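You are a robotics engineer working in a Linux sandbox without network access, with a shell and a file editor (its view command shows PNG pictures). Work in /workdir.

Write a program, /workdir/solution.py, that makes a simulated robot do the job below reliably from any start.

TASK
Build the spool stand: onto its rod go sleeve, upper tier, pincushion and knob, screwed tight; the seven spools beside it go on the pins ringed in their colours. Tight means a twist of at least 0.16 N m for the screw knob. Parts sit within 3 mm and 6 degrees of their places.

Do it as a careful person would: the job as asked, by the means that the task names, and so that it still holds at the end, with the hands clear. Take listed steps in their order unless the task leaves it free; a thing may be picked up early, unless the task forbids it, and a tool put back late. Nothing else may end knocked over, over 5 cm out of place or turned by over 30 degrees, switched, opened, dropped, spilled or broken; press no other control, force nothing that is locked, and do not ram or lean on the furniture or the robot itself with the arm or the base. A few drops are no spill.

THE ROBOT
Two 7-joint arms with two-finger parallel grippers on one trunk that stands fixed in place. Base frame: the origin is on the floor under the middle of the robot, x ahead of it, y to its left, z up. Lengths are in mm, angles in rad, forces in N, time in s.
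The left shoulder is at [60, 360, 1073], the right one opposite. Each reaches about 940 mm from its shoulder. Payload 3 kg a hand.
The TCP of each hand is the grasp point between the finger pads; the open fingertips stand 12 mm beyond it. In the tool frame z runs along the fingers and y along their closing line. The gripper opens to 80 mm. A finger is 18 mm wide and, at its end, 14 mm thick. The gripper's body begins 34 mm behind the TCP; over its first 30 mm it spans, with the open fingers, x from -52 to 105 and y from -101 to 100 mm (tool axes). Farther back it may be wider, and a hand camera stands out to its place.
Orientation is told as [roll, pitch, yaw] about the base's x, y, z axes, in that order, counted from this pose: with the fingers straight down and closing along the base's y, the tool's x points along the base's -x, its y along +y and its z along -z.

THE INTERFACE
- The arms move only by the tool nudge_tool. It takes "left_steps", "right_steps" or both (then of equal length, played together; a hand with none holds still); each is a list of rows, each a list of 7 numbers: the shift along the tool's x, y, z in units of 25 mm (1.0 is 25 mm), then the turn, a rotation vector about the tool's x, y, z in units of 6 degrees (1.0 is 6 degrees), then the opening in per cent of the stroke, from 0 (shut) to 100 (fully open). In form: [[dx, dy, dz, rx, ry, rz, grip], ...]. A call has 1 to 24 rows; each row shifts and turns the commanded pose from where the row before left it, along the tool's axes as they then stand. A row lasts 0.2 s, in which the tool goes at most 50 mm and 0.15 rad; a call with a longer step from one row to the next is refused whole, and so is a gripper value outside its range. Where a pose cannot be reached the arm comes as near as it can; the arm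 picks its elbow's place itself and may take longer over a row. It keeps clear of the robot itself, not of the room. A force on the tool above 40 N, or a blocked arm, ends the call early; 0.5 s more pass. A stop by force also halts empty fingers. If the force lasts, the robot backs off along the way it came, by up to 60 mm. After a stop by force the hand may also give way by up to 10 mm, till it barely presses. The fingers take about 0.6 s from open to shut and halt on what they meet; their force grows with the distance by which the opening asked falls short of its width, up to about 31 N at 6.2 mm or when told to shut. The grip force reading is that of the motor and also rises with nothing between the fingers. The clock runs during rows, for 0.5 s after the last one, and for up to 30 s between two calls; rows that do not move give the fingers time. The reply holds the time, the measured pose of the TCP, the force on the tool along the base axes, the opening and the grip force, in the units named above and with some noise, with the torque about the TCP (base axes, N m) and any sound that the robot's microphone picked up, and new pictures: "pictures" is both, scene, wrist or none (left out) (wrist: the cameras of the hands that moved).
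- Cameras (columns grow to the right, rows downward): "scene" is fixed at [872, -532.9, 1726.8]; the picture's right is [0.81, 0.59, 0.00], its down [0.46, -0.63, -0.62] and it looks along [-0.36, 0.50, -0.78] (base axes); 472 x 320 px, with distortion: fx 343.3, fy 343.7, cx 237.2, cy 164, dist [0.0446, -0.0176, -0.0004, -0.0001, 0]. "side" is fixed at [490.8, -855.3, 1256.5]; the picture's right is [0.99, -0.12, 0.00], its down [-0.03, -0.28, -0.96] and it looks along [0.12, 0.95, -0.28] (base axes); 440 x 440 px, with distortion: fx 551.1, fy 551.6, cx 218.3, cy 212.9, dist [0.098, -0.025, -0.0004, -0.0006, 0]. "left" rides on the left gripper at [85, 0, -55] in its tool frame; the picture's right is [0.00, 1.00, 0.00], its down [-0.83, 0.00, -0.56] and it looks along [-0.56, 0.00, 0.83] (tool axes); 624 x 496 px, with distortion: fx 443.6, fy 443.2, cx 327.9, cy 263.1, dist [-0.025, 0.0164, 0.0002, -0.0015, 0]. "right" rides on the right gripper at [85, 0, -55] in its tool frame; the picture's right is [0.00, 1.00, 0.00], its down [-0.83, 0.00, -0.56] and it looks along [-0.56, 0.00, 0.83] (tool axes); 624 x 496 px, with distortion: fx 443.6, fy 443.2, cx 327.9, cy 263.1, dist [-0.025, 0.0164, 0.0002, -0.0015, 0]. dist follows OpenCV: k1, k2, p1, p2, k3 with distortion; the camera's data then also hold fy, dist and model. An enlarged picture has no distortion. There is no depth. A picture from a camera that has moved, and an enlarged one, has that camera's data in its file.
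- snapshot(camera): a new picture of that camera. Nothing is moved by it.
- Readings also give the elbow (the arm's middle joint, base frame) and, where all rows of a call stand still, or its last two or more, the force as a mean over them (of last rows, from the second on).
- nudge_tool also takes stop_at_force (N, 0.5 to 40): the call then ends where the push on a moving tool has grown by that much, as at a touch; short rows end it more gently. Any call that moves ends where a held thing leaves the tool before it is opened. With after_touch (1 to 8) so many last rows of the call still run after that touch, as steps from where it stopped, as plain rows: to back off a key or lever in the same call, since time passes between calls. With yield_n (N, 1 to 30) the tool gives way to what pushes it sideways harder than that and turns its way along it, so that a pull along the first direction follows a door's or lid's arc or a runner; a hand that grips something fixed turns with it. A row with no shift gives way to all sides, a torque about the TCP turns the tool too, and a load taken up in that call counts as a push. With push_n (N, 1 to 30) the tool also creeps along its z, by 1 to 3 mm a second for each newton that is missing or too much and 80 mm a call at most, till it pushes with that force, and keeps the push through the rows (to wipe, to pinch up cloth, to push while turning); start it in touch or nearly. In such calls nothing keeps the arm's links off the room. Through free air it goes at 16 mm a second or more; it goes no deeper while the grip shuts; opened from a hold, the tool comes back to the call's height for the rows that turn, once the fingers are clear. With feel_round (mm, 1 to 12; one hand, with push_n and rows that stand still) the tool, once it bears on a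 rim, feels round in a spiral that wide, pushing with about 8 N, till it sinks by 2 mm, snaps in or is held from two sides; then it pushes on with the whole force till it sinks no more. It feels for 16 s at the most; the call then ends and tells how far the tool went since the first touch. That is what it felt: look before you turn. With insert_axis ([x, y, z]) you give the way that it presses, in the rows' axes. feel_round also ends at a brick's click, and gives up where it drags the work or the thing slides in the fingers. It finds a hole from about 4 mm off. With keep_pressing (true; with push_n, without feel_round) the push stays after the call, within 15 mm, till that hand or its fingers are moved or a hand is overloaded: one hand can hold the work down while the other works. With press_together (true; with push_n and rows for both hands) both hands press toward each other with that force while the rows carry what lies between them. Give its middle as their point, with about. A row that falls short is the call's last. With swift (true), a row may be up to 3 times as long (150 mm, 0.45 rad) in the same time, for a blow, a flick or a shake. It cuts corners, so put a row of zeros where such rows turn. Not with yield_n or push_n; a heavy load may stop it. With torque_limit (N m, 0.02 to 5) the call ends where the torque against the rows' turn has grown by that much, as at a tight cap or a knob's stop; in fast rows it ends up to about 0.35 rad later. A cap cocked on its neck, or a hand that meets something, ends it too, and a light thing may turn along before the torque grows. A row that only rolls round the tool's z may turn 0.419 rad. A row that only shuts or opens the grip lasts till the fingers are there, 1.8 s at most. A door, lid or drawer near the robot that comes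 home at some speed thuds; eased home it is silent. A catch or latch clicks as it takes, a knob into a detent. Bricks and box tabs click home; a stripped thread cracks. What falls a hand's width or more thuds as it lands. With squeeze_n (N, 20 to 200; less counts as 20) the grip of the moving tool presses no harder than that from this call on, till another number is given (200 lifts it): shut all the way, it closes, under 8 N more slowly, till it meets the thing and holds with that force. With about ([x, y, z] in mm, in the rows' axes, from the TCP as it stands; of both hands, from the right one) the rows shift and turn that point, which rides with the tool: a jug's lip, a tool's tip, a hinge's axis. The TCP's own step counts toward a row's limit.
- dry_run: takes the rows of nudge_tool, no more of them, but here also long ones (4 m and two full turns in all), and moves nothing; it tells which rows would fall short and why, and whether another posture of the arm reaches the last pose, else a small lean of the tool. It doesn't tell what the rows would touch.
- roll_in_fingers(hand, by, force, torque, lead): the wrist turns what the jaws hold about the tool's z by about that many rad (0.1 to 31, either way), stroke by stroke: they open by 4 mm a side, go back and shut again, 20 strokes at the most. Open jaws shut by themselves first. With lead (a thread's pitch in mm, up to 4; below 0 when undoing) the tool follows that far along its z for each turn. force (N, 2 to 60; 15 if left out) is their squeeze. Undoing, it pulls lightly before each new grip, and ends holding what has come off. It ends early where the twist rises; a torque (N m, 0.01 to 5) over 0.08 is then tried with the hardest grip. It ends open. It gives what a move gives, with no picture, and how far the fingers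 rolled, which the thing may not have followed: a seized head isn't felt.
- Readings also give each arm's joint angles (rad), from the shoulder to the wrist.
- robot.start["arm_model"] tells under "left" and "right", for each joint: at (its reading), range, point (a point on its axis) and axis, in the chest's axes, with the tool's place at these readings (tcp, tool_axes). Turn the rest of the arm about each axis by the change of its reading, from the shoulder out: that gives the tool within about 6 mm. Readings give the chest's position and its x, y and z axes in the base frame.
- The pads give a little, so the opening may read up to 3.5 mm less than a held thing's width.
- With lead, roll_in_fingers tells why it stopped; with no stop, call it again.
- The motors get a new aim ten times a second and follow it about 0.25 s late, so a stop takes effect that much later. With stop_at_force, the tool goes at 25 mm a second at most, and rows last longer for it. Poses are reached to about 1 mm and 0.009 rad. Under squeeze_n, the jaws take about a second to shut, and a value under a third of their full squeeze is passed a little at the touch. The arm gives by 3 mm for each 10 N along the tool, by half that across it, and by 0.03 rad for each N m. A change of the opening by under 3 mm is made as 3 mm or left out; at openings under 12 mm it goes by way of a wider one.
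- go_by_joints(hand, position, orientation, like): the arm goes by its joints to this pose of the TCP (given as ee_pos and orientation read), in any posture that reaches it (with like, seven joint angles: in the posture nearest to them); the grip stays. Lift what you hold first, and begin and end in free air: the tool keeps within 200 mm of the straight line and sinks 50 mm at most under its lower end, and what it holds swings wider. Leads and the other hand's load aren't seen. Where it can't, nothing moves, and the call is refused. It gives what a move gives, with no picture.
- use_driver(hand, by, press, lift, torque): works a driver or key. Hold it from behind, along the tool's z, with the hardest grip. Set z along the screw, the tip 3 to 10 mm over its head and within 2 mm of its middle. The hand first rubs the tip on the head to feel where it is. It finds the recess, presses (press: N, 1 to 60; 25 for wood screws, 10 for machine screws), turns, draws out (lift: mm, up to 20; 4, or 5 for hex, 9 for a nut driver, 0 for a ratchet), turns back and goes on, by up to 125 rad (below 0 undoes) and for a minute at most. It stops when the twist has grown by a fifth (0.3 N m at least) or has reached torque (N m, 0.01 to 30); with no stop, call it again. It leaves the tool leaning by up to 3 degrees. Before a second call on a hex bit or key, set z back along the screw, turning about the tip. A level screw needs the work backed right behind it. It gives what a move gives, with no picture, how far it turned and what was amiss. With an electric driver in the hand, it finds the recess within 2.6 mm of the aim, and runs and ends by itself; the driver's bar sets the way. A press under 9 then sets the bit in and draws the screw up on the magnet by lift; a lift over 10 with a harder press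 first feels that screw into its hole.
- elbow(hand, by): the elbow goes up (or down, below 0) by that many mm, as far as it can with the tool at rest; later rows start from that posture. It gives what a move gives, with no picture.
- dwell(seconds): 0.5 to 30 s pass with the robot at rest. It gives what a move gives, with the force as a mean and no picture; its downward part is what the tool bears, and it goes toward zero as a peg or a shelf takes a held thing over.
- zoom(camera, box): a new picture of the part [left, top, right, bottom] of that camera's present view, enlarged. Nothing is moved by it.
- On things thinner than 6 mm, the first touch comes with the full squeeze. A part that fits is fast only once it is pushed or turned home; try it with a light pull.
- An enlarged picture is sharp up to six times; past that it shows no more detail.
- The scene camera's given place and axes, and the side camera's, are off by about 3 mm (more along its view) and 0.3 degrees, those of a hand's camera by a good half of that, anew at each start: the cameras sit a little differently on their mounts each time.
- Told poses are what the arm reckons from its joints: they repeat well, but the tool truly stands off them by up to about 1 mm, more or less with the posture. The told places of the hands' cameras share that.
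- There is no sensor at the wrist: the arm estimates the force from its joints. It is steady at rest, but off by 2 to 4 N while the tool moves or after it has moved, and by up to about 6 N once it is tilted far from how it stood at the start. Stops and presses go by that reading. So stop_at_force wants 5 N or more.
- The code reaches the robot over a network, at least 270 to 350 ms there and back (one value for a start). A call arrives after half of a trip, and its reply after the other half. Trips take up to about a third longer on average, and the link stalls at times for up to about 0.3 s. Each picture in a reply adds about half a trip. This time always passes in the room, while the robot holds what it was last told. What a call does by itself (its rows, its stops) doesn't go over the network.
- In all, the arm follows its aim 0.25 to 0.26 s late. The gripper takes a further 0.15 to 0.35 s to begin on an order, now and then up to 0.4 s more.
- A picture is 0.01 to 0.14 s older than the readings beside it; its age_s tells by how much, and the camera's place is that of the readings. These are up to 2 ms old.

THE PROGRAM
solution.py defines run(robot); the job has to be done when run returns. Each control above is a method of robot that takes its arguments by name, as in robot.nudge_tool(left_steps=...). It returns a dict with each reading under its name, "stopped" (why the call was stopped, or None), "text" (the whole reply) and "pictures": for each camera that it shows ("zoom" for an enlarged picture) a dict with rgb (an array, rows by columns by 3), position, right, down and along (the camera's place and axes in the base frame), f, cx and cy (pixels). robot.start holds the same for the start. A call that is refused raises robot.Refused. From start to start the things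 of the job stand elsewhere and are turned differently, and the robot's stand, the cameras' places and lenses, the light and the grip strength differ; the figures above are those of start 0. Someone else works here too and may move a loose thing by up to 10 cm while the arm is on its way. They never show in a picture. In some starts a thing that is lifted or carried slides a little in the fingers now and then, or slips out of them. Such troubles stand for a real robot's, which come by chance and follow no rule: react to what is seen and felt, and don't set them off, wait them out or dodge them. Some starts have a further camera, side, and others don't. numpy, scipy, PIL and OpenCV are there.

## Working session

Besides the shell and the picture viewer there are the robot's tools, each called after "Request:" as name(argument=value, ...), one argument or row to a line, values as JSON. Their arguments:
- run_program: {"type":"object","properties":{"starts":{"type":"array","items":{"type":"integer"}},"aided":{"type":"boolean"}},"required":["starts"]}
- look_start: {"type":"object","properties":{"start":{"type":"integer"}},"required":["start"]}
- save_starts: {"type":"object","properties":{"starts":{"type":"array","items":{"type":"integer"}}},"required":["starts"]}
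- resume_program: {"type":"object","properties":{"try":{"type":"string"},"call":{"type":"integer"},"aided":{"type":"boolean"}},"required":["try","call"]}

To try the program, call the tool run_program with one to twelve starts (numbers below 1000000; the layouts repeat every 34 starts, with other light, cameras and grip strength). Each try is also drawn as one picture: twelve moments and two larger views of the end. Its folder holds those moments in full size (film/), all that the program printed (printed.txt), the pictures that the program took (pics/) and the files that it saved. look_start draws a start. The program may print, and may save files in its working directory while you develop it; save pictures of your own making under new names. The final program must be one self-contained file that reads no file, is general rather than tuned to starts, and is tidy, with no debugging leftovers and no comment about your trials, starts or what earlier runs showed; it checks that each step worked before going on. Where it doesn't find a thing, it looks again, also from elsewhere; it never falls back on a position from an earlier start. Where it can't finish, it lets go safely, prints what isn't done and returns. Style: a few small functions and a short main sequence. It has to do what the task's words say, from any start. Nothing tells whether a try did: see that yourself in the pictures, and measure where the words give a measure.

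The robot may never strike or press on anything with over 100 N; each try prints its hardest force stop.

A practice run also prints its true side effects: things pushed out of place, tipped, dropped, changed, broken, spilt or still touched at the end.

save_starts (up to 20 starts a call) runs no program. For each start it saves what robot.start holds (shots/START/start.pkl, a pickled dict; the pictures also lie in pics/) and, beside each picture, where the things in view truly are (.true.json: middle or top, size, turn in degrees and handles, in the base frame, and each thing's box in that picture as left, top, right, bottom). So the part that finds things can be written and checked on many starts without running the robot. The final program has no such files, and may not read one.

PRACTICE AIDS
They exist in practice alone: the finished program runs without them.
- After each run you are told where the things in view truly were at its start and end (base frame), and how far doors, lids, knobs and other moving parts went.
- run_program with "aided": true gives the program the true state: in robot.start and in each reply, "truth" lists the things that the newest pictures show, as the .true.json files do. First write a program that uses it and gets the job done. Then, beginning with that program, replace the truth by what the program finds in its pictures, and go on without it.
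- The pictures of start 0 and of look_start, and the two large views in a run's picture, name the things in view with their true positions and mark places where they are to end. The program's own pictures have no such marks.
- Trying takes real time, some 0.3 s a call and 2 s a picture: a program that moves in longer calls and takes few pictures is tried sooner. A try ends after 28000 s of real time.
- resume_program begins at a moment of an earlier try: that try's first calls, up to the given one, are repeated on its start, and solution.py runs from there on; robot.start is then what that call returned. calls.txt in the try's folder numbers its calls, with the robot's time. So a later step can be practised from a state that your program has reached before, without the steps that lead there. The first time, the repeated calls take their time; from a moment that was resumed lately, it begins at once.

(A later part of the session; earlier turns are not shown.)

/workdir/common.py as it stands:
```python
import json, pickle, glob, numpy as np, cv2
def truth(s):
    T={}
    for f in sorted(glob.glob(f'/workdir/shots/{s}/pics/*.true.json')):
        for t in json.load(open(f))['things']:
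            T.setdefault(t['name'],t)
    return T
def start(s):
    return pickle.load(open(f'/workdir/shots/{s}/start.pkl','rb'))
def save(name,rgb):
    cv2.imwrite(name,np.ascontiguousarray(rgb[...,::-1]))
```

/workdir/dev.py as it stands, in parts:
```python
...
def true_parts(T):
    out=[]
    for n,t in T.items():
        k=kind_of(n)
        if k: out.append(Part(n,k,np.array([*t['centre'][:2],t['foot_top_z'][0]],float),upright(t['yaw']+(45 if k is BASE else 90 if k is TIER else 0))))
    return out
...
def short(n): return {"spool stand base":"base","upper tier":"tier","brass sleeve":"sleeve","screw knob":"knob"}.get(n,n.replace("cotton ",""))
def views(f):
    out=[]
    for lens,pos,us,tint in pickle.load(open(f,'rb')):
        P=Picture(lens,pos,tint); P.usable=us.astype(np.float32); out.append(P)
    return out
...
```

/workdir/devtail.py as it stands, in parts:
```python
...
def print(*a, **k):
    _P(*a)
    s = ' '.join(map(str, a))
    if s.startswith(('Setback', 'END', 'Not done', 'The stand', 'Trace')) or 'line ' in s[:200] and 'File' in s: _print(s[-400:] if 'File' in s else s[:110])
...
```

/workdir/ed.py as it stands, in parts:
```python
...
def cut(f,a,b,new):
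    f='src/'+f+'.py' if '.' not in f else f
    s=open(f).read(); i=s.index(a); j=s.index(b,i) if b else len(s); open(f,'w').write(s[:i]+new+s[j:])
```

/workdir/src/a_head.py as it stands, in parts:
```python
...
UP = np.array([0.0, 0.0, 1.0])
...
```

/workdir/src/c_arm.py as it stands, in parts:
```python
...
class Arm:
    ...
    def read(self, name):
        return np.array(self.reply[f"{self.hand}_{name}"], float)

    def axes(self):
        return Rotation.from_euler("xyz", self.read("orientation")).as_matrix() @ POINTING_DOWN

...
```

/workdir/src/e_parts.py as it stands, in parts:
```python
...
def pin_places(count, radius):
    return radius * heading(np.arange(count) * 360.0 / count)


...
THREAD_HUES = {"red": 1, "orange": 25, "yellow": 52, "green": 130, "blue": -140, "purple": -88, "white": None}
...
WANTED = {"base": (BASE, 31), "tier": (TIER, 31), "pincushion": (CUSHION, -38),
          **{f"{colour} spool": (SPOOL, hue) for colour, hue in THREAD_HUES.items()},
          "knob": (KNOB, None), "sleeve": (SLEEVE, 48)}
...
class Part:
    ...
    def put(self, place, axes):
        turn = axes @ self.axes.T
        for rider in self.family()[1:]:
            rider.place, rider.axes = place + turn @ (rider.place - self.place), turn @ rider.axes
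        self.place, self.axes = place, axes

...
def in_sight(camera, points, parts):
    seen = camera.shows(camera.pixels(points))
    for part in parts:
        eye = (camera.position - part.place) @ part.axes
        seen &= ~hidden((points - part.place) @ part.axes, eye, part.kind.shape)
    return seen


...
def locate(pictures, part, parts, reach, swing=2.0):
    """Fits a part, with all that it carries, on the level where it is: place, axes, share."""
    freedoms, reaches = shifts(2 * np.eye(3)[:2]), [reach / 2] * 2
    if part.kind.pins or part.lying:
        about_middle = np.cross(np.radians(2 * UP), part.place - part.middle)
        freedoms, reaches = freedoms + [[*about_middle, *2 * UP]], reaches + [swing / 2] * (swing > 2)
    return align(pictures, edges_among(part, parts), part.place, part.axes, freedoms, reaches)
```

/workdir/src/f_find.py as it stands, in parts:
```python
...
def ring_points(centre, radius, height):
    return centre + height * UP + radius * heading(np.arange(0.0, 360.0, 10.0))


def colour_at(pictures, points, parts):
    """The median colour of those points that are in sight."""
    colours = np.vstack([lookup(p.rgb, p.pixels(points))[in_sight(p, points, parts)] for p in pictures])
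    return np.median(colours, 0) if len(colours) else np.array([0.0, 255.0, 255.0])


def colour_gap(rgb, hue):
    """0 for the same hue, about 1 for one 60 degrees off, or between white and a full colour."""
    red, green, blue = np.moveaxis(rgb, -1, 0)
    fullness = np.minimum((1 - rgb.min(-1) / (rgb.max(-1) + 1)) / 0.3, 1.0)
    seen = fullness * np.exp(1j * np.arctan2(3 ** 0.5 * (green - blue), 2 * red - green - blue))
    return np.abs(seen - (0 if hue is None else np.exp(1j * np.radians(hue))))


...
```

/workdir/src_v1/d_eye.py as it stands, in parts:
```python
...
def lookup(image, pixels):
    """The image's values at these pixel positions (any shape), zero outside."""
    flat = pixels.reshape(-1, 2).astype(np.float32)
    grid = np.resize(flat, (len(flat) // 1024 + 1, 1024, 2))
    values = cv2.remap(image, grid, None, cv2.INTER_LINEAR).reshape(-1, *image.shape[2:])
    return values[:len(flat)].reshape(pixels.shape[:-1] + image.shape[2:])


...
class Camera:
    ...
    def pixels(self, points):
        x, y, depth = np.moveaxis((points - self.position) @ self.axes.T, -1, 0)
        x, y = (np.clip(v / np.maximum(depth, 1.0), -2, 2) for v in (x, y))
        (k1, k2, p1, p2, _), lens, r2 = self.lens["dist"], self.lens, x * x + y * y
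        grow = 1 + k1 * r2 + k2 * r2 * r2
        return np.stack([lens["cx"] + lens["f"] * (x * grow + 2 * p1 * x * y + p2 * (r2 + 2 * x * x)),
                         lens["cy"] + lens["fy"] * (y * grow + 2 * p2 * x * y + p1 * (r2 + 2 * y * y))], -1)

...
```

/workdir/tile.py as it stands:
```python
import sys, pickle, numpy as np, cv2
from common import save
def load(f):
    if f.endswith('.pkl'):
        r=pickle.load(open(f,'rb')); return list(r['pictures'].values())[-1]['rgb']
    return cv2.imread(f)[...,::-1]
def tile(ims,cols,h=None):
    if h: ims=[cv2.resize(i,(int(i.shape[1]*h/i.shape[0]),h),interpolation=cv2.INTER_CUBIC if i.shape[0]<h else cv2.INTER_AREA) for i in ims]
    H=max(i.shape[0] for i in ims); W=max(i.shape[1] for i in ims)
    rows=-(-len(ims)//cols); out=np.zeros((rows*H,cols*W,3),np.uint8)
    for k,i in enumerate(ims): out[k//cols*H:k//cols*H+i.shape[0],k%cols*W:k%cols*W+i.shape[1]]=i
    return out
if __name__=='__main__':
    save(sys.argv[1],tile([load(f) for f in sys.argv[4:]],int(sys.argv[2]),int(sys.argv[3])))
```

```bash
cd /workdir && cat devtail.py dev.py plan_test.py t13.py sm.py ca.py rl.py mk.sh
```

```text
import pickle as _pk, traceback as _tb, time as _time
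_S = dict(truth={}, n=0, t=0, planner=None, now={})
def _short(n): return {'spool stand base':'base','upper tier':'tier','brass sleeve':'sleeve','screw knob':'knob'}.get(n,n.replace('cotton ',''))
_F = open('log.txt', 'w'); _print = print; _ALL = []
def _P(*a, **k): _print(*a, file=_F, flush=True)
def print(*a, **k):
    _P(*a)
    s = ' '.join(map(str, a))
    if s.startswith(('Setback', 'END', 'Not done', 'The stand', 'Trace')) or 'line ' in s[:200] and 'File' in s: _print(s[-400:] if 'File' in s else s[:110])
class _Spy:
    def __init__(s, robot): s._r = robot; s.start = robot.start; s.Refused = robot.Refused
    def __getattr__(s, name):
        def call(**k):
            r = getattr(s._r, name)(**k); _S['n'] += 1; _S['t'] = r.get('time_s', _S['t']); _S['reply'] = r
            T = r.get('truth'); _ALL.append((_S['n'], name, k, {a: b for a, b in r.items() if a not in ('pictures', 'text', 'truth')}))
            if T and r.get('pictures'):
                _S['now'] = {}
                for t in T:
                    n = _short(t['name']); old = _S['truth'].get(n); _S['truth'][n] = _S['now'][n] = t
                    if old and n not in ('press stud','dog biscuit','thread reel') and sum(_short(u['name']) == n for u in T) == 1 and _S.get('part') not in ('knob', 'base') and n != _S.get('part') and 'foot_top_z' in t and (np.linalg.norm(np.array(old['centre']) - t['centre']) > 2.5 or abs(t['tilt']-old['tilt']) > 3):
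                        print('   !! MOVED', n, old['centre'], '->', t['centre'], 'tilt', t['tilt'], 'call', _S['n'])
            if r.get('stopped') and "row's line" not in r['stopped']: print('   !! stopped', _S['n'], r['stopped'][:150])
            for line in r.get('text', '').split('\n'):
                if any(w in line for w in ('sound', 'heard', 'thud', 'crack', 'click')): print('   !! text', _S['n'], line[:200])
            return r
        return call
def _parts(): return [(p.name, p.place.copy(), p.axes.copy(), p.mounted) for p in _S['planner'].parts.values()]
def _tint(p): return np.median(p.lens['rgb'].reshape(-1,3)/(p.rgb.reshape(-1,3)+1e-3),0)
def _log(tag, part, before, picture):
    t = _S['now'].get(part.name); fit = _S.get('fit', (0, 0, -1))
    _P('  %3d %5.0fs %-5s %-12s at %s d %s tilt %.1f share %.2f %s' % (_S['n'], _S['t'], tag, part.name, part.place.round(1), (part.place - before).round(1), np.degrees(np.arccos(min(part.axes[2, 2], 1))), fit[2], 'err %s truetilt %s' % (np.round(part.middle - t['centre'], 1), t['tilt']) if t and picture else ''))
    if picture: _pk.dump(dict(tag=tag, name=part.name, place=part.place, axes=part.axes, share=fit[2], position=picture.position, shot=picture.lens, usable=picture.usable > 0, tint=_tint(picture), parts=_parts(), reply={k: v for k, v in _S['reply'].items() if k != 'pictures'}, scene=_S['reply']['pictures'].get('scene')), open('c%03d_%s.pkl' % (_S['n'], tag), 'wb'))
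def _wrap(owner, name):
    def deco(f):
        old = owner[name] if isinstance(owner, dict) else getattr(owner, name)
        new = lambda *a, **k: f(old, *a, **k)
        owner.__setitem__(name, new) if isinstance(owner, dict) else setattr(owner, name, new)
    return deco
_G = globals()
@_wrap(_G, 'align')
def _(old, *a): r = old(*a); _S['fit'] = r; return r
@_wrap(Errand, 'look')
def _(old, s): _S['pic'] = None; _S['pic'] = old(s); return _S['pic']
@_wrap(Errand, 'sight')
def _(old, s, picture, part, reach):
    before = part.place.copy(); _S['fit'] = (0, 0, -1)
    try: old(s, picture, part, reach)
    finally: _log('sight', part, before, picture)
@_wrap(Errand, 'check_load')
def _(old, s):
    before = s.part.place.copy()
    try: return old(s)
    finally: _log('load', s.part, before, _S['pic'])
@_wrap(_G, 'lower_load')
def _(old, arm, level, marks=()):
    r = old(arm, level, marks); _P('  %3d %5.0fs lowered left %.1f' % (_S['n'], _S['t'], r)); return r
@_wrap(_G, 'tighten')
def _(old, arm):
    i = len(_ALL); r = old(arm); h = arm.hand
    _P('  TWIST', r, ' '.join('%.0f:%.2f%s' % (np.degrees(x[h+'_orientation'][2]), x[h+'_ft_torque'][2], 'S' if x['stopped'] else '') for _, _, _, x in _ALL[i:])); return r
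@_wrap(Errand, 'way_to')
def _(old, s, goal):
    r = old(s, goal); _P('  %3d way to %s %s' % (_S['n'], goal.round(), 'level %.0f' % r[0][1, 2] if r else 'NONE')); return r
@_wrap(Watch, 'likenesses')
def _(old, s, shot, busy):
    L = list(old(s, shot, busy))
    if any(v < 0.62 for _, v in L): _P('   !! watch', _S['n'], [(n, round(float(v), 2)) for n, v in L if v < 0.62]); _pk.dump((s.before.lens, shot), open('w%03d.pkl' % _S['n'], 'wb'))
    return L
@_wrap(_G, 'find_parts')
def _(old, pictures, base):
    _pk.dump([(p.lens, p.position, p.usable > 0, _tint(p)) for p in pictures], open('views_%d.pkl' % _S['n'], 'wb'))
    r = old(pictures, base); _P('scene', _S['n'], len(r), ' '.join('%s%s %s' % (n[:4], '^' * p.mounted + '_' * bool(p.lying), p.place[:2].round()) for n, p in r.items())); return r
@_wrap(Planner, 'trim_clutter')
def _(old, s):
    _S['planner'] = s; c = s.clutter; _pk.dump((c, s.spots), open('scene_%d.pkl' % _S['n'], 'wb')); old(s); _P('trim', (c - s.clutter).max())
@_wrap(Planner, 'next_move')
def _(old, s):
    _pk.dump(dict(parts=_parts()), open('c%03d_rest.pkl' % _S['n'], 'wb')); m = old(s)
    if m:
        _S['part'] = m.part.name
        _P('MOVE call %d %s %s %s take %s leave %s cost %.0f' % (_S['n'], m.part.name, 'seat' if m.target.host else 'PARK', m.arm.hand, m.take.round(), m.leave.round(), m.cost))
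    return m
_run = run
def run(robot):
    np.set_printoptions(suppress=True)
    try: _run(_Spy(robot))
    except Exception: print(_tb.format_exc()[-900:])
    _pk.dump(_ALL, open('all.pkl', 'wb'))
    print('END calls', _S['n'], 'time', _S['t'], 'cpu %.0f' % _time.process_time())
exec(open('load.py').read())
KINDS={'spool stand base':BASE,'upper tier':TIER,'brass sleeve':SLEEVE,'pincushion':CUSHION,'screw knob':KNOB}
def kind_of(n): return KINDS.get(n) or (SPOOL if n.endswith('cotton spool') else None)
def true_parts(T):
    out=[]
    for n,t in T.items():
        k=kind_of(n)
        if k: out.append(Part(n,k,np.array([*t['centre'][:2],t['foot_top_z'][0]],float),upright(t['yaw']+(45 if k is BASE else 90 if k is TIER else 0))))
    return out
def survey(d):
    st,out=pickle.load(open(d+'/survey.pkl','rb')); s=int(d.split('start')[1])
    C={h:HandCamera() for h in HANDS}; ps=[]
    for h,r,p in out:
        P=C[h].picture(p,np.array(r[h+'_ee_pos']),axes_of(r,h),r[h+'_opening']); P.hand=h; ps.append(P)
    return ps,true_parts(truth(s%34))
def draw(P,pts,im=None,col=(0,255,0),k=2):
    if im is None: im=cv2.resize(P.rgb,None,fx=k,fy=k,interpolation=cv2.INTER_CUBIC).clip(0,255).astype(np.uint8)
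    for u,v in P.pixels(pts): cv2.circle(im,(int(round(((u+.5)*k-.5)*4)),int(round(((v+.5)*k-.5)*4))),4,col,-1,cv2.LINE_AA,2)
    return im
def short(n): return {"spool stand base":"base","upper tier":"tier","brass sleeve":"sleeve","screw knob":"knob"}.get(n,n.replace("cotton ",""))
def views(f):
    out=[]
    for lens,pos,us,tint in pickle.load(open(f,'rb')):
        P=Picture(lens,pos,tint); P.usable=us.astype(np.float32); out.append(P)
    return out
np.set_printoptions(suppress=True,linewidth=200)
exec(open('dev.py').read())
import types,os
num=lambda f:int(''.join(c for c in f.split('/')[-1] if c.isdigit()))
SC={int(f.split('start')[1].split('/')[0])%34:f for f in sorted(glob.glob('runs/*/scene.pkl'))}
for f in sorted(glob.glob('runs/*/scene_3[0-9].pkl')):
    if pickle.load(open(f,'rb'))[1] is not None: SC[int(f.split('start')[1].split('/')[0])%34]=f
def scene(s):
    T=truth(s); parts={short(p.name):p for p in true_parts(T)}
    for n,p in parts.items(): p.name=n
    level=24
    for n in ('sleeve','tier','pincushion','knob'):
        parts[n].host,parts[n].seat=parts['base'],level*UP; level+=parts[n].kind.height
    for i,c in enumerate(('red','blue','yellow','white','green','orange','purple')):
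        h=parts['base' if i<4 else 'tier']; sp=parts[c+' spool']; sp.host=h; sp.seat=pin_places(*h.kind.pins[:2])[i%4]+h.kind.pins[2]*UP
    if s in SC: posts,spots=pickle.load(open(SC[s],'rb'))
    else:
        posts,spots=pickle.load(open(SC[0],'rb')); b=parts['base'].place
        c=[t for n,t in T.items() if 'crank' in n]
        d=np.array(c[0]['centre'][:2])-[825,380] if c else np.array([50*(b[0]>720),np.round((b[1]-30)/50)*50])
        posts[:,:2]+=d; spots[:,:2]+=d
        posts=posts[np.array([room_among(np.array([p.place for p in parts.values()]),q[None]).min()>22 for q in posts])]
    if SC.get(s,SC[0]).endswith('scene.pkl'): posts[:,2:]-=4
    posts=posts[(posts[:, 2] > 3) | (room_among(posts, posts_of(parts.values())) > 17)]
    robot=types.SimpleNamespace(start=start(s),Refused=Exception)
    P=Planner([Arm(robot,h) for h in HANDS]); P.parts,P.clutter,P.spots=parts,posts,spots
    return P
def state(run,k=-1):
    s=int(run.split('start')[1]); P=scene(s%34)
    fs=sorted(glob.glob('runs/%s/c*_sight.pkl'%run)+glob.glob('runs/%s/c*_rest.pkl'%run),key=num); d=pickle.load(open(fs[k],'rb'))
    sc=sorted([f for f in glob.glob('runs/%s/scene_*.pkl'%run) if num(f)<=num(fs[k])],key=num)[-1]
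    P.clutter,P.spots=pickle.load(open(sc,'rb'))
    for n,p,a,m in d['parts']:
        q=P.parts[n]
        if q.kind.pins: a=upright(min(bearing(a[:,0])+np.arange(0,360,360/q.kind.pins[0]),key=lambda y:abs(wrap(y-bearing(q.axes[:,0])))))
        q.place,q.axes=p,a
        if m: q.host.riders.append(q)
    P.clutter=P.clutter[(P.clutter[:, 2] > 3) | (room_among(P.clutter, posts_of(P.parts.values())) > 17)]
    return P
def apply(P,m):
    m.part.put(m.target.foot,np.eye(3) if m.part.lying else upright(m.leave[3]-m.take[3])@m.part.axes)
    if m.target.host: m.part.mount()
    P.note_done(m)
def play(P,tag):
    t=time.time(); line=[]; c=P.clutter; P.trim_clutter(); line.append('trim%d'%(c-P.clutter).max())
    for i in range(24):
        if not next_part(P.parts): break
        m=P.next_move()
        if not m: line.append('FAIL '+next_part(P.parts).name); break
        if not m.target.host or m.cost>15 or m.part.lying: line.append('%s%s%s:%s%d(%.0f)'%('' if m.target.host else '*',m.part.name[:4],'%.0f'%np.linalg.norm(m.target.foot-m.part.place) if m.part.kind is BASE else '',m.arm.hand[0].upper(),m.take[4],m.cost))
        apply(P,m)
    else: line.append('LOOP')
    print(tag,'%.0fs'%(time.time()-t),' '.join(line),flush=True)
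def topview(P,poses=(),k=1.3):
    im=np.zeros((int(620*k),int(900*k),3),np.uint8); b=P.parts['base'].place
    M=upright(-45) if b[1]>300 else np.eye(3)
    def uv(p): q=M@[p[0],p[1],0]; return (int(k*(450-q[1])),int(k*(1080-q[0])))
    for s_ in P.spots: cv2.circle(im,uv(s_),2,(90,90,90),-1)
    ps=P.posts()
    for p in ps[np.argsort(ps[:,3])]: cv2.circle(im,uv(p),int(max(p[2],1)*k),tuple(int(x) for x in cv2.applyColorMap(np.uint8([[min(255,30+p[3]-910)]]),cv2.COLORMAP_JET)[0,0,::-1]),-1)
    for p in P.parts.values():
        if not p.mounted: cv2.putText(im,p.name[:4],uv(p.place),0,.7,(255,255,255),2)
    for q in poses:
        R=tool_axes(q)
        for x,z,a,b_ in HAND_BODY: cv2.line(im,uv(q[:3]+R@[x,a,z]),uv(q[:3]+R@[x,b_,z]),(255,255,255),1)
    return im
def summ(g): return ' '.join('%s[%s]'%(h[0],','.join('%d:%.0f'%(t,c[p[:,4]==t].min()) for t in np.unique(p[:,4]))) for h,(p,c) in zip(HANDS,g))
def why(P):
    p=next_part(P.parts); posts=P.posts(p); seat=seat_of(p); T=P.takes(p,posts); L=P.grips(p,seat,posts)
    print('  ',p.name,p.place.round(),seat.foot.round(),'takes',summ(T),'leaves',summ(L),[(round(m.cost),rehearse(m,posts)) for m in sorted(P.moves(p,seat,T,L),key=lambda m:m.cost)[:4]],np.round(list(P.hardships())))
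if __name__=='__main__':
  for s in sys.argv[1:]:
    P=state(s) if 'start' in s else scene(int(s)); play(P,s+('' if 'start' in s or int(s) in SC else 'g'))
    if next_part(P.parts): why(P)
exec(open('dev.py').read())
num=lambda f:int(''.join(c for c in f.split('/')[-1] if c.isdigit()))
for run in sys.argv[1:]:
  for f in sorted(glob.glob('runs/%s/views_*.pkl'%run),key=num):
    V=views(f); t=time.time(); s=int(f.split('start')[1].split('/')[0])
    fs=[g for g in sorted(glob.glob(f.rsplit('/',1)[0]+'/c*_sight.pkl'),key=num) if num(g)<num(f)]
    base=None
    if fs:
        d=pickle.load(open(fs[-1],'rb')); ps={n:Part(n,WANTED[n][0],p,a) for n,p,a,m in d['parts']}; base=ps['base']
        for n,p,a,m in d['parts']:
            if m: h=ps['tier'] if n.split()[0] in('green','orange','purple') else base; ps[n].host=h; h.riders.append(ps[n])
    found=find_parts(V,base); k=found.get('knob'); tk=[p for p in true_parts(truth(s%34)) if p.kind is KNOB][0]
    print(f[5:],'%.0fs'%(time.time()-t),set(WANTED)-set(found),'knob',k and ((k.place-tk.place)[:2].round(1),locate(V,k,[],1)[2].round(2)),[(p.name,p.middle.round(),locate(V,p,[],1)[2].round(2)) for p in found.values() if p.lying],
      ' '.join('%s%.2f'%(p.name[:2],locate(V,p,found['base'].family(),1)[2]) for p in found['base'].family()) if base else '',flush=True)
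import sys,re,glob
# sm.py RUN [ctx]: lines around trouble
ctx=int(sys.argv[2]) if len(sys.argv)>2 else 1
for f in sorted(glob.glob('runs/%s/log.txt'%sys.argv[1])):
    L=[re.sub(r' +',' ',l.rstrip()).replace('[ ','[').replace('. ',' ').replace('.]',']') for l in open(f)]; out=[]; last=''
    for i,l in enumerate(L):
        if l.startswith('MOVE call'): last=l
        if l.startswith(('Setback','Not done','Trace',' !! MOVED',' TWIST',' !! watch')):
            if last: out.append('  '+last[5:110]); last=''
            out+=['    '+x[:135] for x in L[i-ctx:i] if not x.startswith(('MOVE','scene','Setb',' TWIST',' !! MOVED')) and ' way ' not in x and not l.startswith((' !!',' TWIST'))]+['  '+l[:260 if 'TWIST' in l else 110]]
    print(f.split('/')[1]); print('\n'.join(out))
import sys,pickle,numpy as np
np.set_printoptions(suppress=True,linewidth=200)
A=pickle.load(open('runs/%s/all.pkl'%sys.argv[1],'rb'))
for n,name,k,r in A:
    if int(sys.argv[2])<=n<=int(sys.argv[3]):
        h=k.get('hand') or ('left' if 'left_steps' in k else 'right')
        if h+'_ee_pos' not in r: continue
        rows=np.array(k.get(h+'_steps',[[0]*7])); o={a:b for a,b in k.items() if 'steps' not in a and a not in('hand','position','orientation','like','pictures','keep_pressing')}
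        print(n,name[:5],h[0],len(rows),(rows[:,:6].sum(0)*[25,25,25,6,6,6]).round().astype(int),''.join('%s=%s '%(a[:6],b) for a,b in o.items() if a!='insert_axis'),r[h+'_ee_pos'],'yaw %.0f'%np.degrees(r[h+'_orientation'][2]),'F',r[h+'_contact_force'],'T',r[h+'_ft_torque'][2],'op',r[h+'_opening'],np.round(r[h+'_joint angles'],2) if len(sys.argv)>4 else '',(r['stopped'] or '')[25:80])
import sys,glob,pickle,numpy as np
np.set_printoptions(suppress=True,linewidth=200)
for f in sorted(glob.glob('runs/%s/all.pkl'%sys.argv[1])):
    A=pickle.load(open(f,'rb')); print(f)
    for i,(n,name,k,r) in enumerate(A):
        if name=='roll_in_fingers':
            h=k['hand']; p=A[i-1][3]
            print('  ',n,k['by'],'yaw %.0f->%.0f q7 %.2f->%.2f z %.1f->%.1f'%(np.degrees(p[h+'_orientation'][2]),np.degrees(r[h+'_orientation'][2]),p[h+'_joint angles'][6],r[h+'_joint angles'][6],p[h+'_ee_pos'][2],r[h+'_ee_pos'][2]),'rolled',r.get('fingers rolled'),r.get('strokes'),'open',r[h+'_opening'],(r['stopped'] or '')[:70])
#!/bin/bash
cat /workdir/src/*.py /workdir/devtail.py "$@" > /workdir/solution.py
```

```bash
cd /workdir && export OMP_NUM_THREADS=1 && cat load.py | head -40 && ls runs/*/views_3*.pkl | wc -l && cat > t23.py <<'E'
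exec(open('dev.py').read())
import colorsys
num=lambda f:int(''.join(c for c in f.split('/')[-1] if c.isdigit()))
out={}
for run in sorted(glob.glob('runs/0[12]*_start*')):
    fs=sorted(glob.glob(run+'/views_*.pkl'),key=num)
    if not fs or num(fs[0])>60: continue
    s=int(run.split('start')[1]); V=views(fs[0]); parts={short(p.name):p for p in true_parts(truth(s%34))}
    for n in ('base','tier'):
        p=parts[n]; pl,ax,sh=locate(V,p,parts.values(),3); p.put(pl,ax)
    seats=[(h,at+h.kind.pins[2]*UP) for h in (parts['base'],parts['tier']) for at in pin_places(*h.kind.pins[:2])]
    rec=[]
    for h,seat in seats:
        per=[]
        for P in V:
            rr=[]
            for r in (6,9,12,15,17):
                pts=ring_points(h.place+h.axes@seat,r,0); ok=in_sight(P,pts,parts.values())
                rr.append(np.where(ok[:,None],lookup(P.rgb,P.pixels(pts)),np.nan))
            per.append(rr)
        rec.append(per)
    out[run]=np.array(rec)
    line=[]
    for c,a in zip(('red','blue','yellow','white','green','orange','purple'),out[run]):
        rgb=np.nanmedian(a[:,2].reshape(-1,3),0); r,g,b=rgb
        line.append('%s %4.0f/%.2f/%3.0f'%(c[0],np.degrees(np.arctan2(3**.5*(g-b),2*r-g-b)),1-rgb.min()/rgb.max(),rgb.max()))
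    print(run[5:].ljust(13),' '.join(line),flush=True)
pickle.dump(out,open('v/rings.pkl','wb'))
E
python t23.py 2>&1 | tail -70
```

```text
import glob,pickle,time,sys
for _f in sorted(glob.glob('/workdir/src/*.py')): exec(compile(open(_f).read(),_f,'exec'))
from common import truth,start,save
from tile import tile
def axes_of(r,h): return Rotation.from_euler("xyz", r[h+"_orientation"]).as_matrix() @ POINTING_DOWN
67
012_start8    r    2/0.59/220 b -142/0.55/216 y   53/0.63/239 w   89/0.02/241 g  132/0.44/178 o   28/0.55/243 p  -91/0.40/193
013_start8    r    2/0.60/212 b -142/0.56/201 y   49/0.66/214 w   96/0.02/231 g  132/0.43/178 o   29/0.58/231 p  -91/0.40/201
015_start0    r    2/0.63/257 b -140/0.56/206 y   51/0.58/266 w   30/0.09/266 g  129/0.40/185 o   26/0.62/265 p  -86/0.40/191
015_start1    r    2/0.66/230 b -141/0.58/189 y   49/0.65/247 w   43/0.17/267 g  126/0.43/157 o   24/0.72/259 p  -84/0.42/176
015_start2    r    1/0.61/245 b -144/0.58/230 y   52/0.54/269 w   33/0.12/269 g  134/0.43/203 o   25/0.61/257 p  -91/0.43/216
015_start3    r    2/0.60/223 b -140/0.57/178 y   48/0.67/219 w   36/0.05/243 g  131/0.40/187 o   25/0.62/251 p  -89/0.42/174
017_start10   r    3/0.37/256 b -145/0.48/255 y   62/0.35/253 w  -57/0.02/256 g  144/0.30/251 o   56/0.23/257 p  -69/0.24/256
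017_start14   r    2/0.60/224 b -142/0.56/222 y   58/0.47/244 w   41/0.04/259 g  130/0.41/186 o   27/0.59/253 p  -91/0.39/206
017_start2    r    1/0.61/243 b -143/0.58/232 y   52/0.53/269 w   32/0.11/269 g  135/0.43/203 o   25/0.59/255 p  -93/0.43/217
017_start20   r    1/0.58/256 b -140/0.55/255 y   56/0.39/257 w  -59/0.02/257 g  132/0.42/230 o   37/0.51/257 p  -92/0.40/256
017_start21   r    2/0.63/192 b -140/0.58/192 y   49/0.65/233 w   53/0.02/234 g  132/0.44/153 o   24/0.68/226 p  -93/0.44/159
017_start27   r    2/0.63/199 b -140/0.61/188 y   52/0.60/224 w  174/0.01/229 g  133/0.45/153 o   26/0.68/220 p  -93/0.45/168
017_start28   r    1/0.59/251 b -140/0.58/216 y   50/0.54/253 w  -59/0.01/256 g  133/0.41/202 o   30/0.52/255 p  -94/0.44/212
017_start31   r    1/0.52/253 b -142/0.50/256 y   57/0.50/254 w    2/0.02/253 g  133/0.37/236 o   37/0.45/254 p  -92/0.38/254
017_start4    r    1/0.57/254 b -140/0.50/226 y   51/0.57/262 w   44/0.09/263 g  133/0.37/197 o   27/0.60/247 p  -89/0.37/214
017_start5    r    1/0.61/248 b -141/0.58/232 y   53/0.56/265 w   24/0.07/260 g  135/0.40/181 o   23/0.68/232 p  -91/0.42/202
017_start6    r    2/0.66/225 b -142/0.56/201 y   54/0.59/234 w   53/0.04/233 g  126/0.44/158 o   27/0.69/226 p  -87/0.42/168
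017_start9    r    1/0.57/245 b -140/0.55/232 y   61/0.46/248 w -158/0.06/261 g  132/0.44/185 o   31/0.48/245 p  -92/0.38/216
018_start10   r    3/0.40/256 b -146/0.47/255 y   63/0.35/253 w  -55/0.01/256 g  140/0.33/252 o   56/0.30/256 p  -81/0.30/255
018_start11   r    2/0.59/232 b -139/0.56/233 y   66/0.47/247 w -159/0.13/269 g  130/0.44/184 o   31/0.60/233 p  -89/0.44/189
018_start12   r    1/0.62/216 b -140/0.59/205 y   52/0.58/224 w -121/0.01/238 g  132/0.40/185 o   26/0.62/237 p  -93/0.42/202
018_start29   r    2/0.60/236 b -141/0.58/227 y   57/0.47/253 w   -5/0.04/261 g  132/0.43/188 o   27/0.60/260 p  -90/0.41/207
019_start13   r    3/0.61/243 b -142/0.55/219 y   52/0.50/255 w   37/0.04/256 g  131/0.42/192 o   28/0.61/255 p  -88/0.41/207
019_start15   r   -1/0.58/252 b -138/0.58/230 y   59/0.50/254 w  -80/0.01/255 g  136/0.44/188 o   31/0.55/254 p  -94/0.42/231
019_start16   r    2/0.65/189 b -141/0.61/185 y   52/0.56/223 w  -45/0.02/223 g  131/0.46/140 o   25/0.69/215 p  -91/0.45/159
019_start17   r    2/0.64/227 b -141/0.55/189 y   50/0.62/259 w   21/0.10/258 g  129/0.39/170 o   24/0.63/244 p  -82/0.36/177
019_start18   r    2/0.62/225 b -140/0.60/197 y   55/0.57/244 w  154/0.02/250 g  132/0.46/166 o   26/0.70/236 p  -90/0.44/168
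019_start19   r    2/0.58/232 b -141/0.56/225 y   56/0.51/246 w   17/0.03/245 g  133/0.40/198 o   28/0.58/246 p  -91/0.39/199
019_start20   r    2/0.57/244 b -144/0.53/256 y   57/0.41/257 w  -59/0.02/257 g  133/0.42/223 o   36/0.51/257 p  -92/0.41/255
019_start21   r    2/0.63/192 b -140/0.59/192 y   50/0.66/233 w   55/0.02/234 g  132/0.44/152 o   24/0.68/227 p  -93/0.44/159
019_start22   r    1/0.59/246 b -141/0.57/225 y   52/0.53/255 w   -4/0.04/257 g  131/0.40/184 o   27/0.60/252 p  -93/0.41/205
019_start3    r    2/0.59/216 b -140/0.56/174 y   48/0.67/215 w   49/0.03/234 g  132/0.39/184 o   26/0.63/250 p  -88/0.42/175
019_start31   r    2/0.53/253 b -140/0.53/261 y   58/0.48/254 w  -14/0.02/254 g  132/0.41/233 o   37/0.46/254 p  -92/0.39/251
019_start7    r    2/0.61/219 b -141/0.57/180 y   53/0.53/212 w   68/0.02/246 g  132/0.43/169 o   32/0.58/212 p  -90/0.38/180
020_start100  r    2/0.58/243 b -142/0.57/253 y   61/0.39/248 w -139/0.05/257 g  132/0.40/208 o   28/0.55/257 p  -91/0.41/227
020_start101  r    2/0.57/229 b -140/0.57/221 y   60/0.47/234 w -130/0.09/264 g  132/0.43/190 o   27/0.55/249 p  -94/0.44/194
020_start68   r    1/0.64/212 b -140/0.57/200 y   52/0.54/234 w   25/0.05/232 g  132/0.47/147 o   23/0.65/225 p  -89/0.39/166
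020_start69   r    1/0.59/243 b -143/0.57/226 y   55/0.58/259 w  -21/0.04/259 g  131/0.43/195 o   29/0.62/260 p  -93/0.41/227
020_start76   r    3/0.44/249 b -144/0.47/246 y   56/0.53/248 w -134/0.05/263 g  142/0.23/252 o   62/0.25/252 p  -77/0.18/263
020_start89   r    1/0.58/226 b -139/0.57/172 y   52/0.56/243 w   32/0.04/246 g  134/0.44/175 o   24/0.66/237 p  -93/0.44/182
020_start91   r    1/0.60/232 b -140/0.55/217 y   59/0.49/250 w  178/0.02/256 g  133/0.39/208 o   25/0.65/249 p  -90/0.37/212
020_start92   r    1/0.60/230 b -140/0.57/233 y   52/0.48/254 w  -66/0.03/255 g  133/0.38/199 o   28/0.52/244 p  -95/0.40/204
020_start93   r    2/0.56/239 b -140/0.57/217 y   60/0.42/236 w -154/0.05/258 g  127/0.41/178 o   29/0.58/237 p  -95/0.42/209
020_start94   r    1/0.60/216 b -140/0.59/217 y   60/0.44/227 w -137/0.11/256 g  132/0.41/191 o   29/0.49/225 p  -95/0.41/203
020_start98   r    1/0.60/244 b -141/0.59/245 y   58/0.46/251 w -171/0.02/257 g  135/0.46/186 o   28/0.60/250 p  -94/0.42/211
020_start99   r    2/0.58/258 b -142/0.54/246 y   59/0.48/258 w   41/0.03/258 g  132/0.40/209 o   30/0.56/260 p  -92/0.39/223
```

```bash
cd /workdir && export OMP_NUM_THREADS=1 && cat > t24.py <<'E'
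exec(open('dev.py').read())
num=lambda f:int(''.join(c for c in f.split('/')[-1] if c.isdigit()))
rows=[]
for run in sys.argv[1:]:
    fs=sorted(glob.glob('runs/'+run+'/views_*.pkl'),key=num)
    s=int(run.split('start')[1]); V=views(fs[0]); parts={short(p.name):p for p in true_parts(truth(s%34))}
    for n in ('tier','base'):
        c=[]
        for P in V:
            u,v=P.pixels(parts[n].place+15*UP).round().astype(int)
            if 20<u<600 and 20<v<480:
                im=np.pad(P.lens['rgb'],((90,90),(90,90),(0,0)))[v:v+180,u:u+180]; c.append(im)
        c=(c+[np.zeros((180,180,3),np.uint8)]*8)[:8]
        rows.append(np.hstack(c))
from PIL import Image
Image.fromarray(np.vstack(rows)).save('v/a.png')
E
python t24.py 020_start76 017_start10
```

```text
(no output)
```

View /workdir/v/a.png

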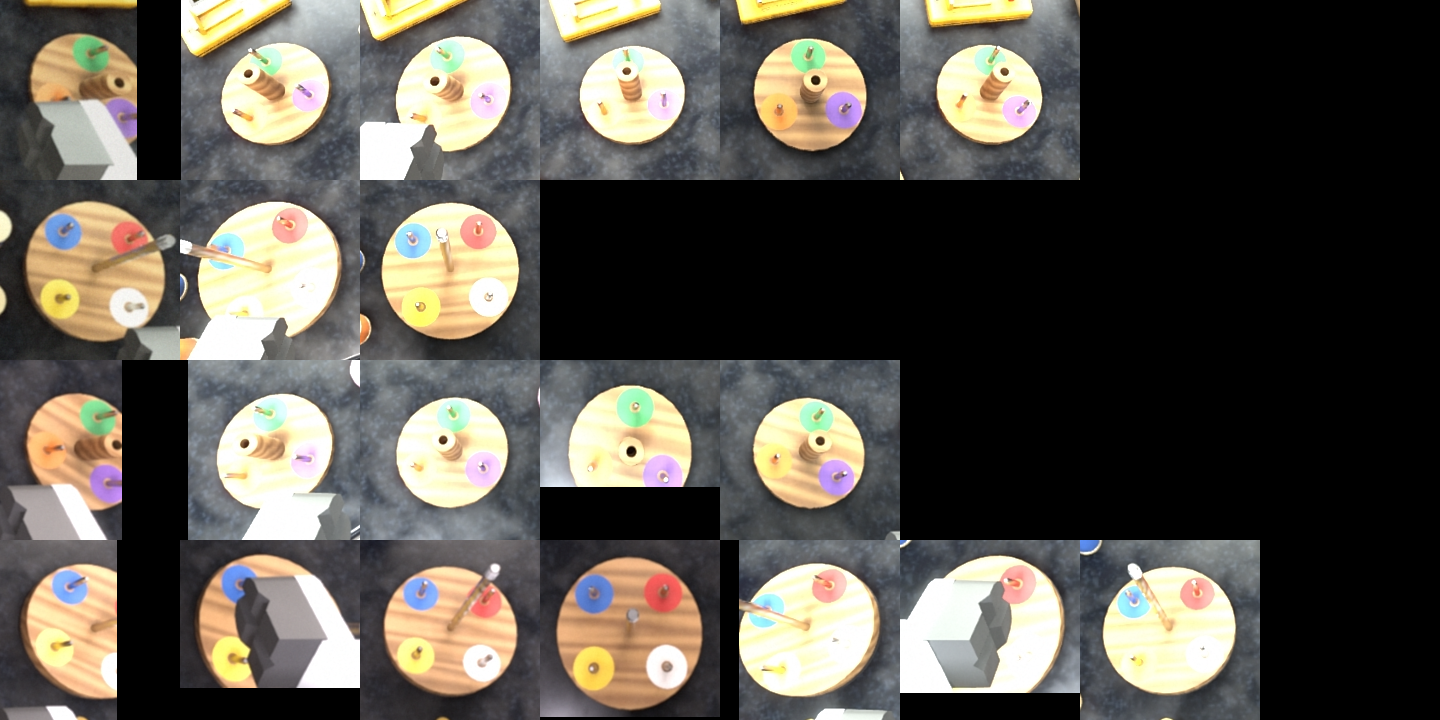

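```bash
cd /workdir && export OMP_NUM_THREADS=1 && cat > t25.py <<'E'
exec(open('dev.py').read())
import itertools,warnings; warnings.simplefilter('ignore')
out=pickle.load(open('v/rings.pkl','rb'))
H=[THREAD_HUES[c] for c in ('red','blue','yellow','white','green','orange','purple')]
def med(a): return np.nanmedian(a[:,2].reshape(-1,3),0)
def darkq(q):
    def f(a):
        c=a[:,2].reshape(-1,3); c=c[~np.isnan(c[:,0])]; b=c.sum(1); return np.median(c[b<=np.percentile(b,q)],0)
    return f
def darkview(n):
  def f(a):
    m=[np.nanmedian(v[2],0) for v in a if (~np.isnan(v[2][:,0])).sum()>=n]
    return min(m,key=sum)
  return f
perms=np.array(list(itertools.permutations(range(7))))
for name,f in (('med',med),('q40',darkq(40)),('q25',darkq(25)),('view12',darkview(12)),('view18',darkview(18))):
    ms=[];hs=[]
    for run,A in out.items():
        rings=np.array([f(a) for a in A]); C=np.array([[colour_gap(r,h)**2 for r in rings] for h in H]); tot=C[np.arange(7),perms].sum(1)
        ms.append(tot[1:].min()-tot[0]); r,g,b=rings.T; hs.append(np.degrees(np.arctan2(3**.5*(g-b),2*r-g-b))[[2,5]])
    hs=np.array(hs); print(name,np.sort(ms)[:8].round(2),'yellow',hs[:,0].min().round(),hs[:,0].max().round(),'orange',hs[:,1].min().round(),np.sort(hs[:,1])[-4:].round())
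E
python t25.py
```

```text
med [-0.04  0.09  0.17  0.31  0.31  0.31  0.31  0.32] yellow 48.0 66.0 orange 23.0 [37. 56. 56. 62.]
q40 [0.23 0.25 0.29 0.29 0.29 0.29 0.29 0.3 ] yellow 46.0 63.0 orange 19.0 [32. 35. 37. 37.]
q25 [0.25 0.28 0.29 0.29 0.29 0.3  0.3  0.3 ] yellow 45.0 57.0 orange 21.0 [30. 33. 34. 35.]
view12 [0.27 0.29 0.29 0.29 0.29 0.29 0.29 0.29] yellow 45.0 57.0 orange 21.0 [29. 33. 33. 34.]
view18 [0.27 0.29 0.29 0.29 0.29 0.29 0.29 0.29] yellow 45.0 61.0 orange 21.0 [33. 34. 35. 36.]
```

```bash
cd /workdir && export OMP_NUM_THREADS=1 && cat > t26.py <<'E'
exec(open('dev.py').read())
import itertools
num=lambda f:int(''.join(c for c in f.split('/')[-1] if c.isdigit()))
out={}
for run in sorted(glob.glob('runs/0[12]*_start*')):
    fs=sorted(glob.glob(run+'/views_*.pkl'),key=num)
    if not fs or num(fs[0])>60: continue
    s=int(run.split('start')[1]); V=views(fs[0]); parts={short(p.name):p for p in true_parts(truth(s%34))}
    out[run]={}
    for n,p in parts.items():
        pts=ring_points(p.place,*p.kind.swatch)
        out[run][n]=np.vstack([lookup(P.rgb,P.pixels(pts))[in_sight(P,pts,[p,parts['base'],parts['tier']])] for P in V])
for q in (100,50,25):
    print('q',q)
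    for n,(k,h) in WANTED.items():
        R=[]
        for run in out:
            c=out[run][n]; b=c.sum(1); rgb=np.median(c[b<=np.percentile(b,q)],0); r,g,b=rgb
            R.append([np.degrees(np.arctan2(3**.5*(g-b),2*r-g-b)),1-rgb.min()/rgb.max(),rgb.max(),colour_gap(rgb,h)])
        R=np.array(R); print('  ',n.ljust(13),h,'hue',np.percentile(R[:,0],[0,50,100]).round(),'sat',np.percentile(R[:,1],[0,50,100]).round(2),'val',np.percentile(R[:,2],[0,50,100]).round(),'gap',np.percentile(R[:,3],[50,100]).round(2))
E
python t26.py
```

```text
q 100
   base          31 hue [29. 31. 40.] sat [0.35 0.43 0.5 ] val [152. 201. 248.] gap [0.01 0.16]
   tier          31 hue [27. 30. 45.] sat [0.32 0.43 0.51] val [137. 174. 254.] gap [0.02 0.24]
   pincushion    -38 hue [-72. -28. -16.] sat [0.02 0.35 0.41] val [185. 240. 258.] gap [0.21 0.93]
   red spool     1 hue [ 2.  4. 18.] sat [0.47 0.6  0.67] val [ 79. 122. 161.] gap [0.05 0.29]
   orange spool  25 hue [19. 23. 30.] sat [0.45 0.64 0.72] val [ 95. 148. 222.] gap [0.04 0.11]
   yellow spool  52 hue [43. 46. 49.] sat [0.47 0.64 0.69] val [ 97. 151. 196.] gap [0.1  0.16]
   green spool   130 hue [115. 127. 137.] sat [0.32 0.4  0.44] val [ 77.  95. 123.] gap [0.06 0.26]
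   blue spool    -140 hue [-144. -138. -119.] sat [0.21 0.49 0.57] val [ 79. 103. 145.] gap [0.04 0.4 ]
   purple spool  -88 hue [-93. -86. -68.] sat [0.28 0.37 0.42] val [ 66.  93. 122.] gap [0.06 0.34]
   white spool   None hue [-75.  34.  53.] sat [0.01 0.06 0.14] val [119. 150. 195.] gap [0.23 0.49]
   knob          None hue [-176.   29.  174.] sat [0.   0.05 0.18] val [212. 253. 271.] gap [0.17 0.61]
   sleeve        48 hue [41. 44. 60.] sat [0.24 0.5  0.55] val [138. 182. 249.] gap [0.07 0.21]
q 50
   base          31 hue [28. 30. 32.] sat [0.41 0.44 0.51] val [134. 176. 222.] gap [0.02 0.06]
   tier          31 hue [26. 29. 32.] sat [0.39 0.44 0.5 ] val [105. 152. 235.] gap [0.04 0.09]
   pincushion    -38 hue [-52. -27. -18.] sat [0.02 0.37 0.42] val [143. 218. 256.] gap [0.21 0.92]
   red spool     1 hue [ 2.  5. 13.] sat [0.44 0.59 0.71] val [ 62.  92. 120.] gap [0.08 0.21]
   orange spool  25 hue [19. 24. 32.] sat [0.48 0.66 0.71] val [ 73. 115. 154.] gap [0.04 0.12]
   yellow spool  52 hue [38. 46. 51.] sat [0.4  0.64 0.7 ] val [ 59. 115. 155.] gap [0.1  0.24]
   green spool   130 hue [108. 123. 134.] sat [0.28 0.36 0.43] val [ 58.  71. 105.] gap [0.12 0.38]
   blue spool    -140 hue [-151. -139. -120.] sat [0.26 0.46 0.54] val [ 58.  75. 106.] gap [0.04 0.35]
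   purple spool  -88 hue [-93. -79. -26.] sat [0.2  0.31 0.37] val [52. 66. 99.] gap [0.15 0.95]
   white spool   None hue [ 6. 37. 51.] sat [0.03 0.08 0.17] val [ 84. 110. 155.] gap [0.29 0.6 ]
   knob          None hue [-171.   39.  150.] sat [0.01 0.06 0.18] val [202. 246. 269.] gap [0.2  0.61]
   sleeve        48 hue [39. 43. 50.] sat [0.31 0.52 0.56] val [105. 150. 239.] gap [0.09 0.16]
q 25
   base          31 hue [26. 30. 32.] sat [0.42 0.45 0.52] val [101. 156. 201.] gap [0.02 0.09]
   tier          31 hue [24. 28. 31.] sat [0.42 0.45 0.5 ] val [ 93. 140. 205.] gap [0.06 0.12]
   pincushion    -38 hue [-59. -25. -18.] sat [0.15 0.39 0.43] val [132. 203. 256.] gap [0.22 0.56]
   red spool     1 hue [ 2.  6. 33.] sat [0.35 0.61 0.69] val [ 41.  75. 104.] gap [0.09 0.55]
   orange spool  25 hue [17. 23. 37.] sat [0.43 0.68 0.77] val [ 60.  92. 130.] gap [0.05 0.21]
   yellow spool  52 hue [36. 46. 55.] sat [0.35 0.63 0.72] val [ 46.  88. 129.] gap [0.11 0.28]
   green spool   130 hue [102. 123. 136.] sat [0.15 0.35 0.44] val [43. 54. 93.] gap [0.12 0.48]
   blue spool    -140 hue [-147. -137. -127.] sat [0.19 0.44 0.52] val [40. 60. 89.] gap [0.06 0.33]
   purple spool  -88 hue [-93. -77. -28.] sat [0.19 0.31 0.4 ] val [42. 54. 91.] gap [0.22 0.97]
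   white spool   None hue [-131.   35.   55.] sat [0.03 0.08 0.14] val [ 49.  87. 130.] gap [0.29 0.54]
   knob          None hue [-164.   40.   88.] sat [0.01 0.07 0.17] val [200. 237. 263.] gap [0.26 0.59]
   sleeve        48 hue [37. 42. 46.] sat [0.29 0.54 0.61] val [ 56. 135. 224.] gap [0.1 0.2]
```

```bash
cd /workdir && export OMP_NUM_THREADS=1 && cat ed.py && python - <<'E'
from ed import *
cut('f_find','def colour_at(','def colour_gap(','''def colour_at(pictures, points, parts):
    """The median colour of those points that are in sight, without the brightest where glare pales them."""
    colours = np.vstack([lookup(p.rgb, p.pixels(points))[in_sight(p, points, parts)] for p in pictures])
    if not len(colours):
        return np.array([0.0, 255.0, 255.0])
    count = max(len(colours) // 4 + 1, (colours.max(1) < 230).sum())
    return np.median(colours[np.argsort(colours.sum(1))[:count]], 0)


''')
E
sed -n '/^def colour_at/,/^def darkest/p' src/f_find.py
python - <<'E'
import re
s=open('/workdir/t25.py').read()
s=s.replace("perms=np","""def new(a):
    c=a[:,2].reshape(-1,3); c=c[~np.isnan(c[:,0])]; n=max(len(c)//4+1,(c.max(1)<230).sum()); return np.median(c[np.argsort(c.sum(1))[:n]],0)
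perms=np""").replace("(('med',med),('q40',darkq(40)),","(('new',new),")
open('/workdir/t25.py','w').write(s)
E
python t25.py; python sm.py '020_start76' 2
```

```text
def sub(f,a,b,n=1):
    f='src/'+f+'.py' if '.' not in f else f
    s=open(f).read(); assert s.count(a)>=1,(f,a); open(f,'w').write(s.replace(a,b) if n==0 else s.replace(a,b,n))
def cut(f,a,b,new):
    f='src/'+f+'.py' if '.' not in f else f
    s=open(f).read(); i=s.index(a); j=s.index(b,i) if b else len(s); open(f,'w').write(s[:i]+new+s[j:])
def colour_at(pictures, points, parts):
    """The median colour of those points that are in sight, without the brightest where glare pales them."""
    colours = np.vstack([lookup(p.rgb, p.pixels(points))[in_sight(p, points, parts)] for p in pictures])
    if not len(colours):
        return np.array([0.0, 255.0, 255.0])
    count = max(len(colours) // 4 + 1, (colours.max(1) < 230).sum())
    return np.median(colours[np.argsort(colours.sum(1))[:count]], 0)


def colour_gap(rgb, hue):
    """0 for the same hue, about 1 for one 60 degrees off, or between white and a full colour."""
    red, green, blue = np.moveaxis(rgb, -1, 0)
    fullness = np.minimum((1 - rgb.min(-1) / (rgb.max(-1) + 1)) / 0.3, 1.0)
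    seen = fullness * np.exp(1j * np.arctan2(3 ** 0.5 * (green - blue), 2 * red - green - blue))
    return np.abs(seen - (0 if hue is None else np.exp(1j * np.radians(hue))))


def darkest_view(pictures, points):
new [0.26 0.27 0.29 0.3  0.3  0.3  0.3  0.31] yellow 45.0 58.0 orange 22.0 [30. 33. 34. 35.]
q25 [0.25 0.28 0.29 0.29 0.29 0.3  0.3  0.3 ] yellow 45.0 57.0 orange 21.0 [30. 33. 34. 35.]
view12 [0.27 0.29 0.29 0.29 0.29 0.29 0.29 0.29] yellow 45.0 57.0 orange 21.0 [29. 33. 33. 34.]
view18 [0.27 0.29 0.29 0.29 0.29 0.29 0.29 0.29] yellow 45.0 61.0 orange 21.0 [33. 34. 35. 36.]
020_start76
  call 232 yellow spool seat left take [652 184 947 0 0] leave [664 -15 1033 45 0] cost 1
  Setback: stopped in row 3 (left hand): the held thing left the tool; the commanded pose is now the measured on
  call 339 purple spool seat left take [718 75 947 -150 0] leave [604 -45 1033 -180 0] cost 2
  Setback: the fingers missed the purple spool
  call 435 knob seat right take [632 -314 927 0 0] leave [643 -48 1087 0 0] cost 5
   TWIST False 30:0.02 30:0.09 27:0.15 23:0.13 19:0.15 16:0.23 13:0.32 9:0.29 5:0.23 1:0.10 -2:-0.01 -6:0.18 -9:0.30 -13:0.33 -16:0.23 -20:0.11 -23:0.04 -27:0.04 -28:-0.11
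   TWIST False 30:-0.20 30:-0.21 27:-0.03 23:0.19 20:0.18 16:0.34 13:0.32 9:0.30 5:0.19 1:0.19 -2:0.21 -6:0.10 -10:0.10 -13:0.22 -16:0.36 -20:0.25 -24:0.19 -27:0.21 -28:-0.09
   TWIST False 30:-0.14 30:-0.15 27:0.04 23:0.07 20:0.02 17:0.20 13:0.31 9:0.11 6:0.11 2:0.08 -2:0.09 -6:0.03 -9:-0.13 -12:0.09 -16:0.31 -19:0.20 -23:0.16 -27:0.17 -27:-0.02
  Setback: the knob is not where it was
    trim 0.0
  Not done: the knob is not known to be tight
```

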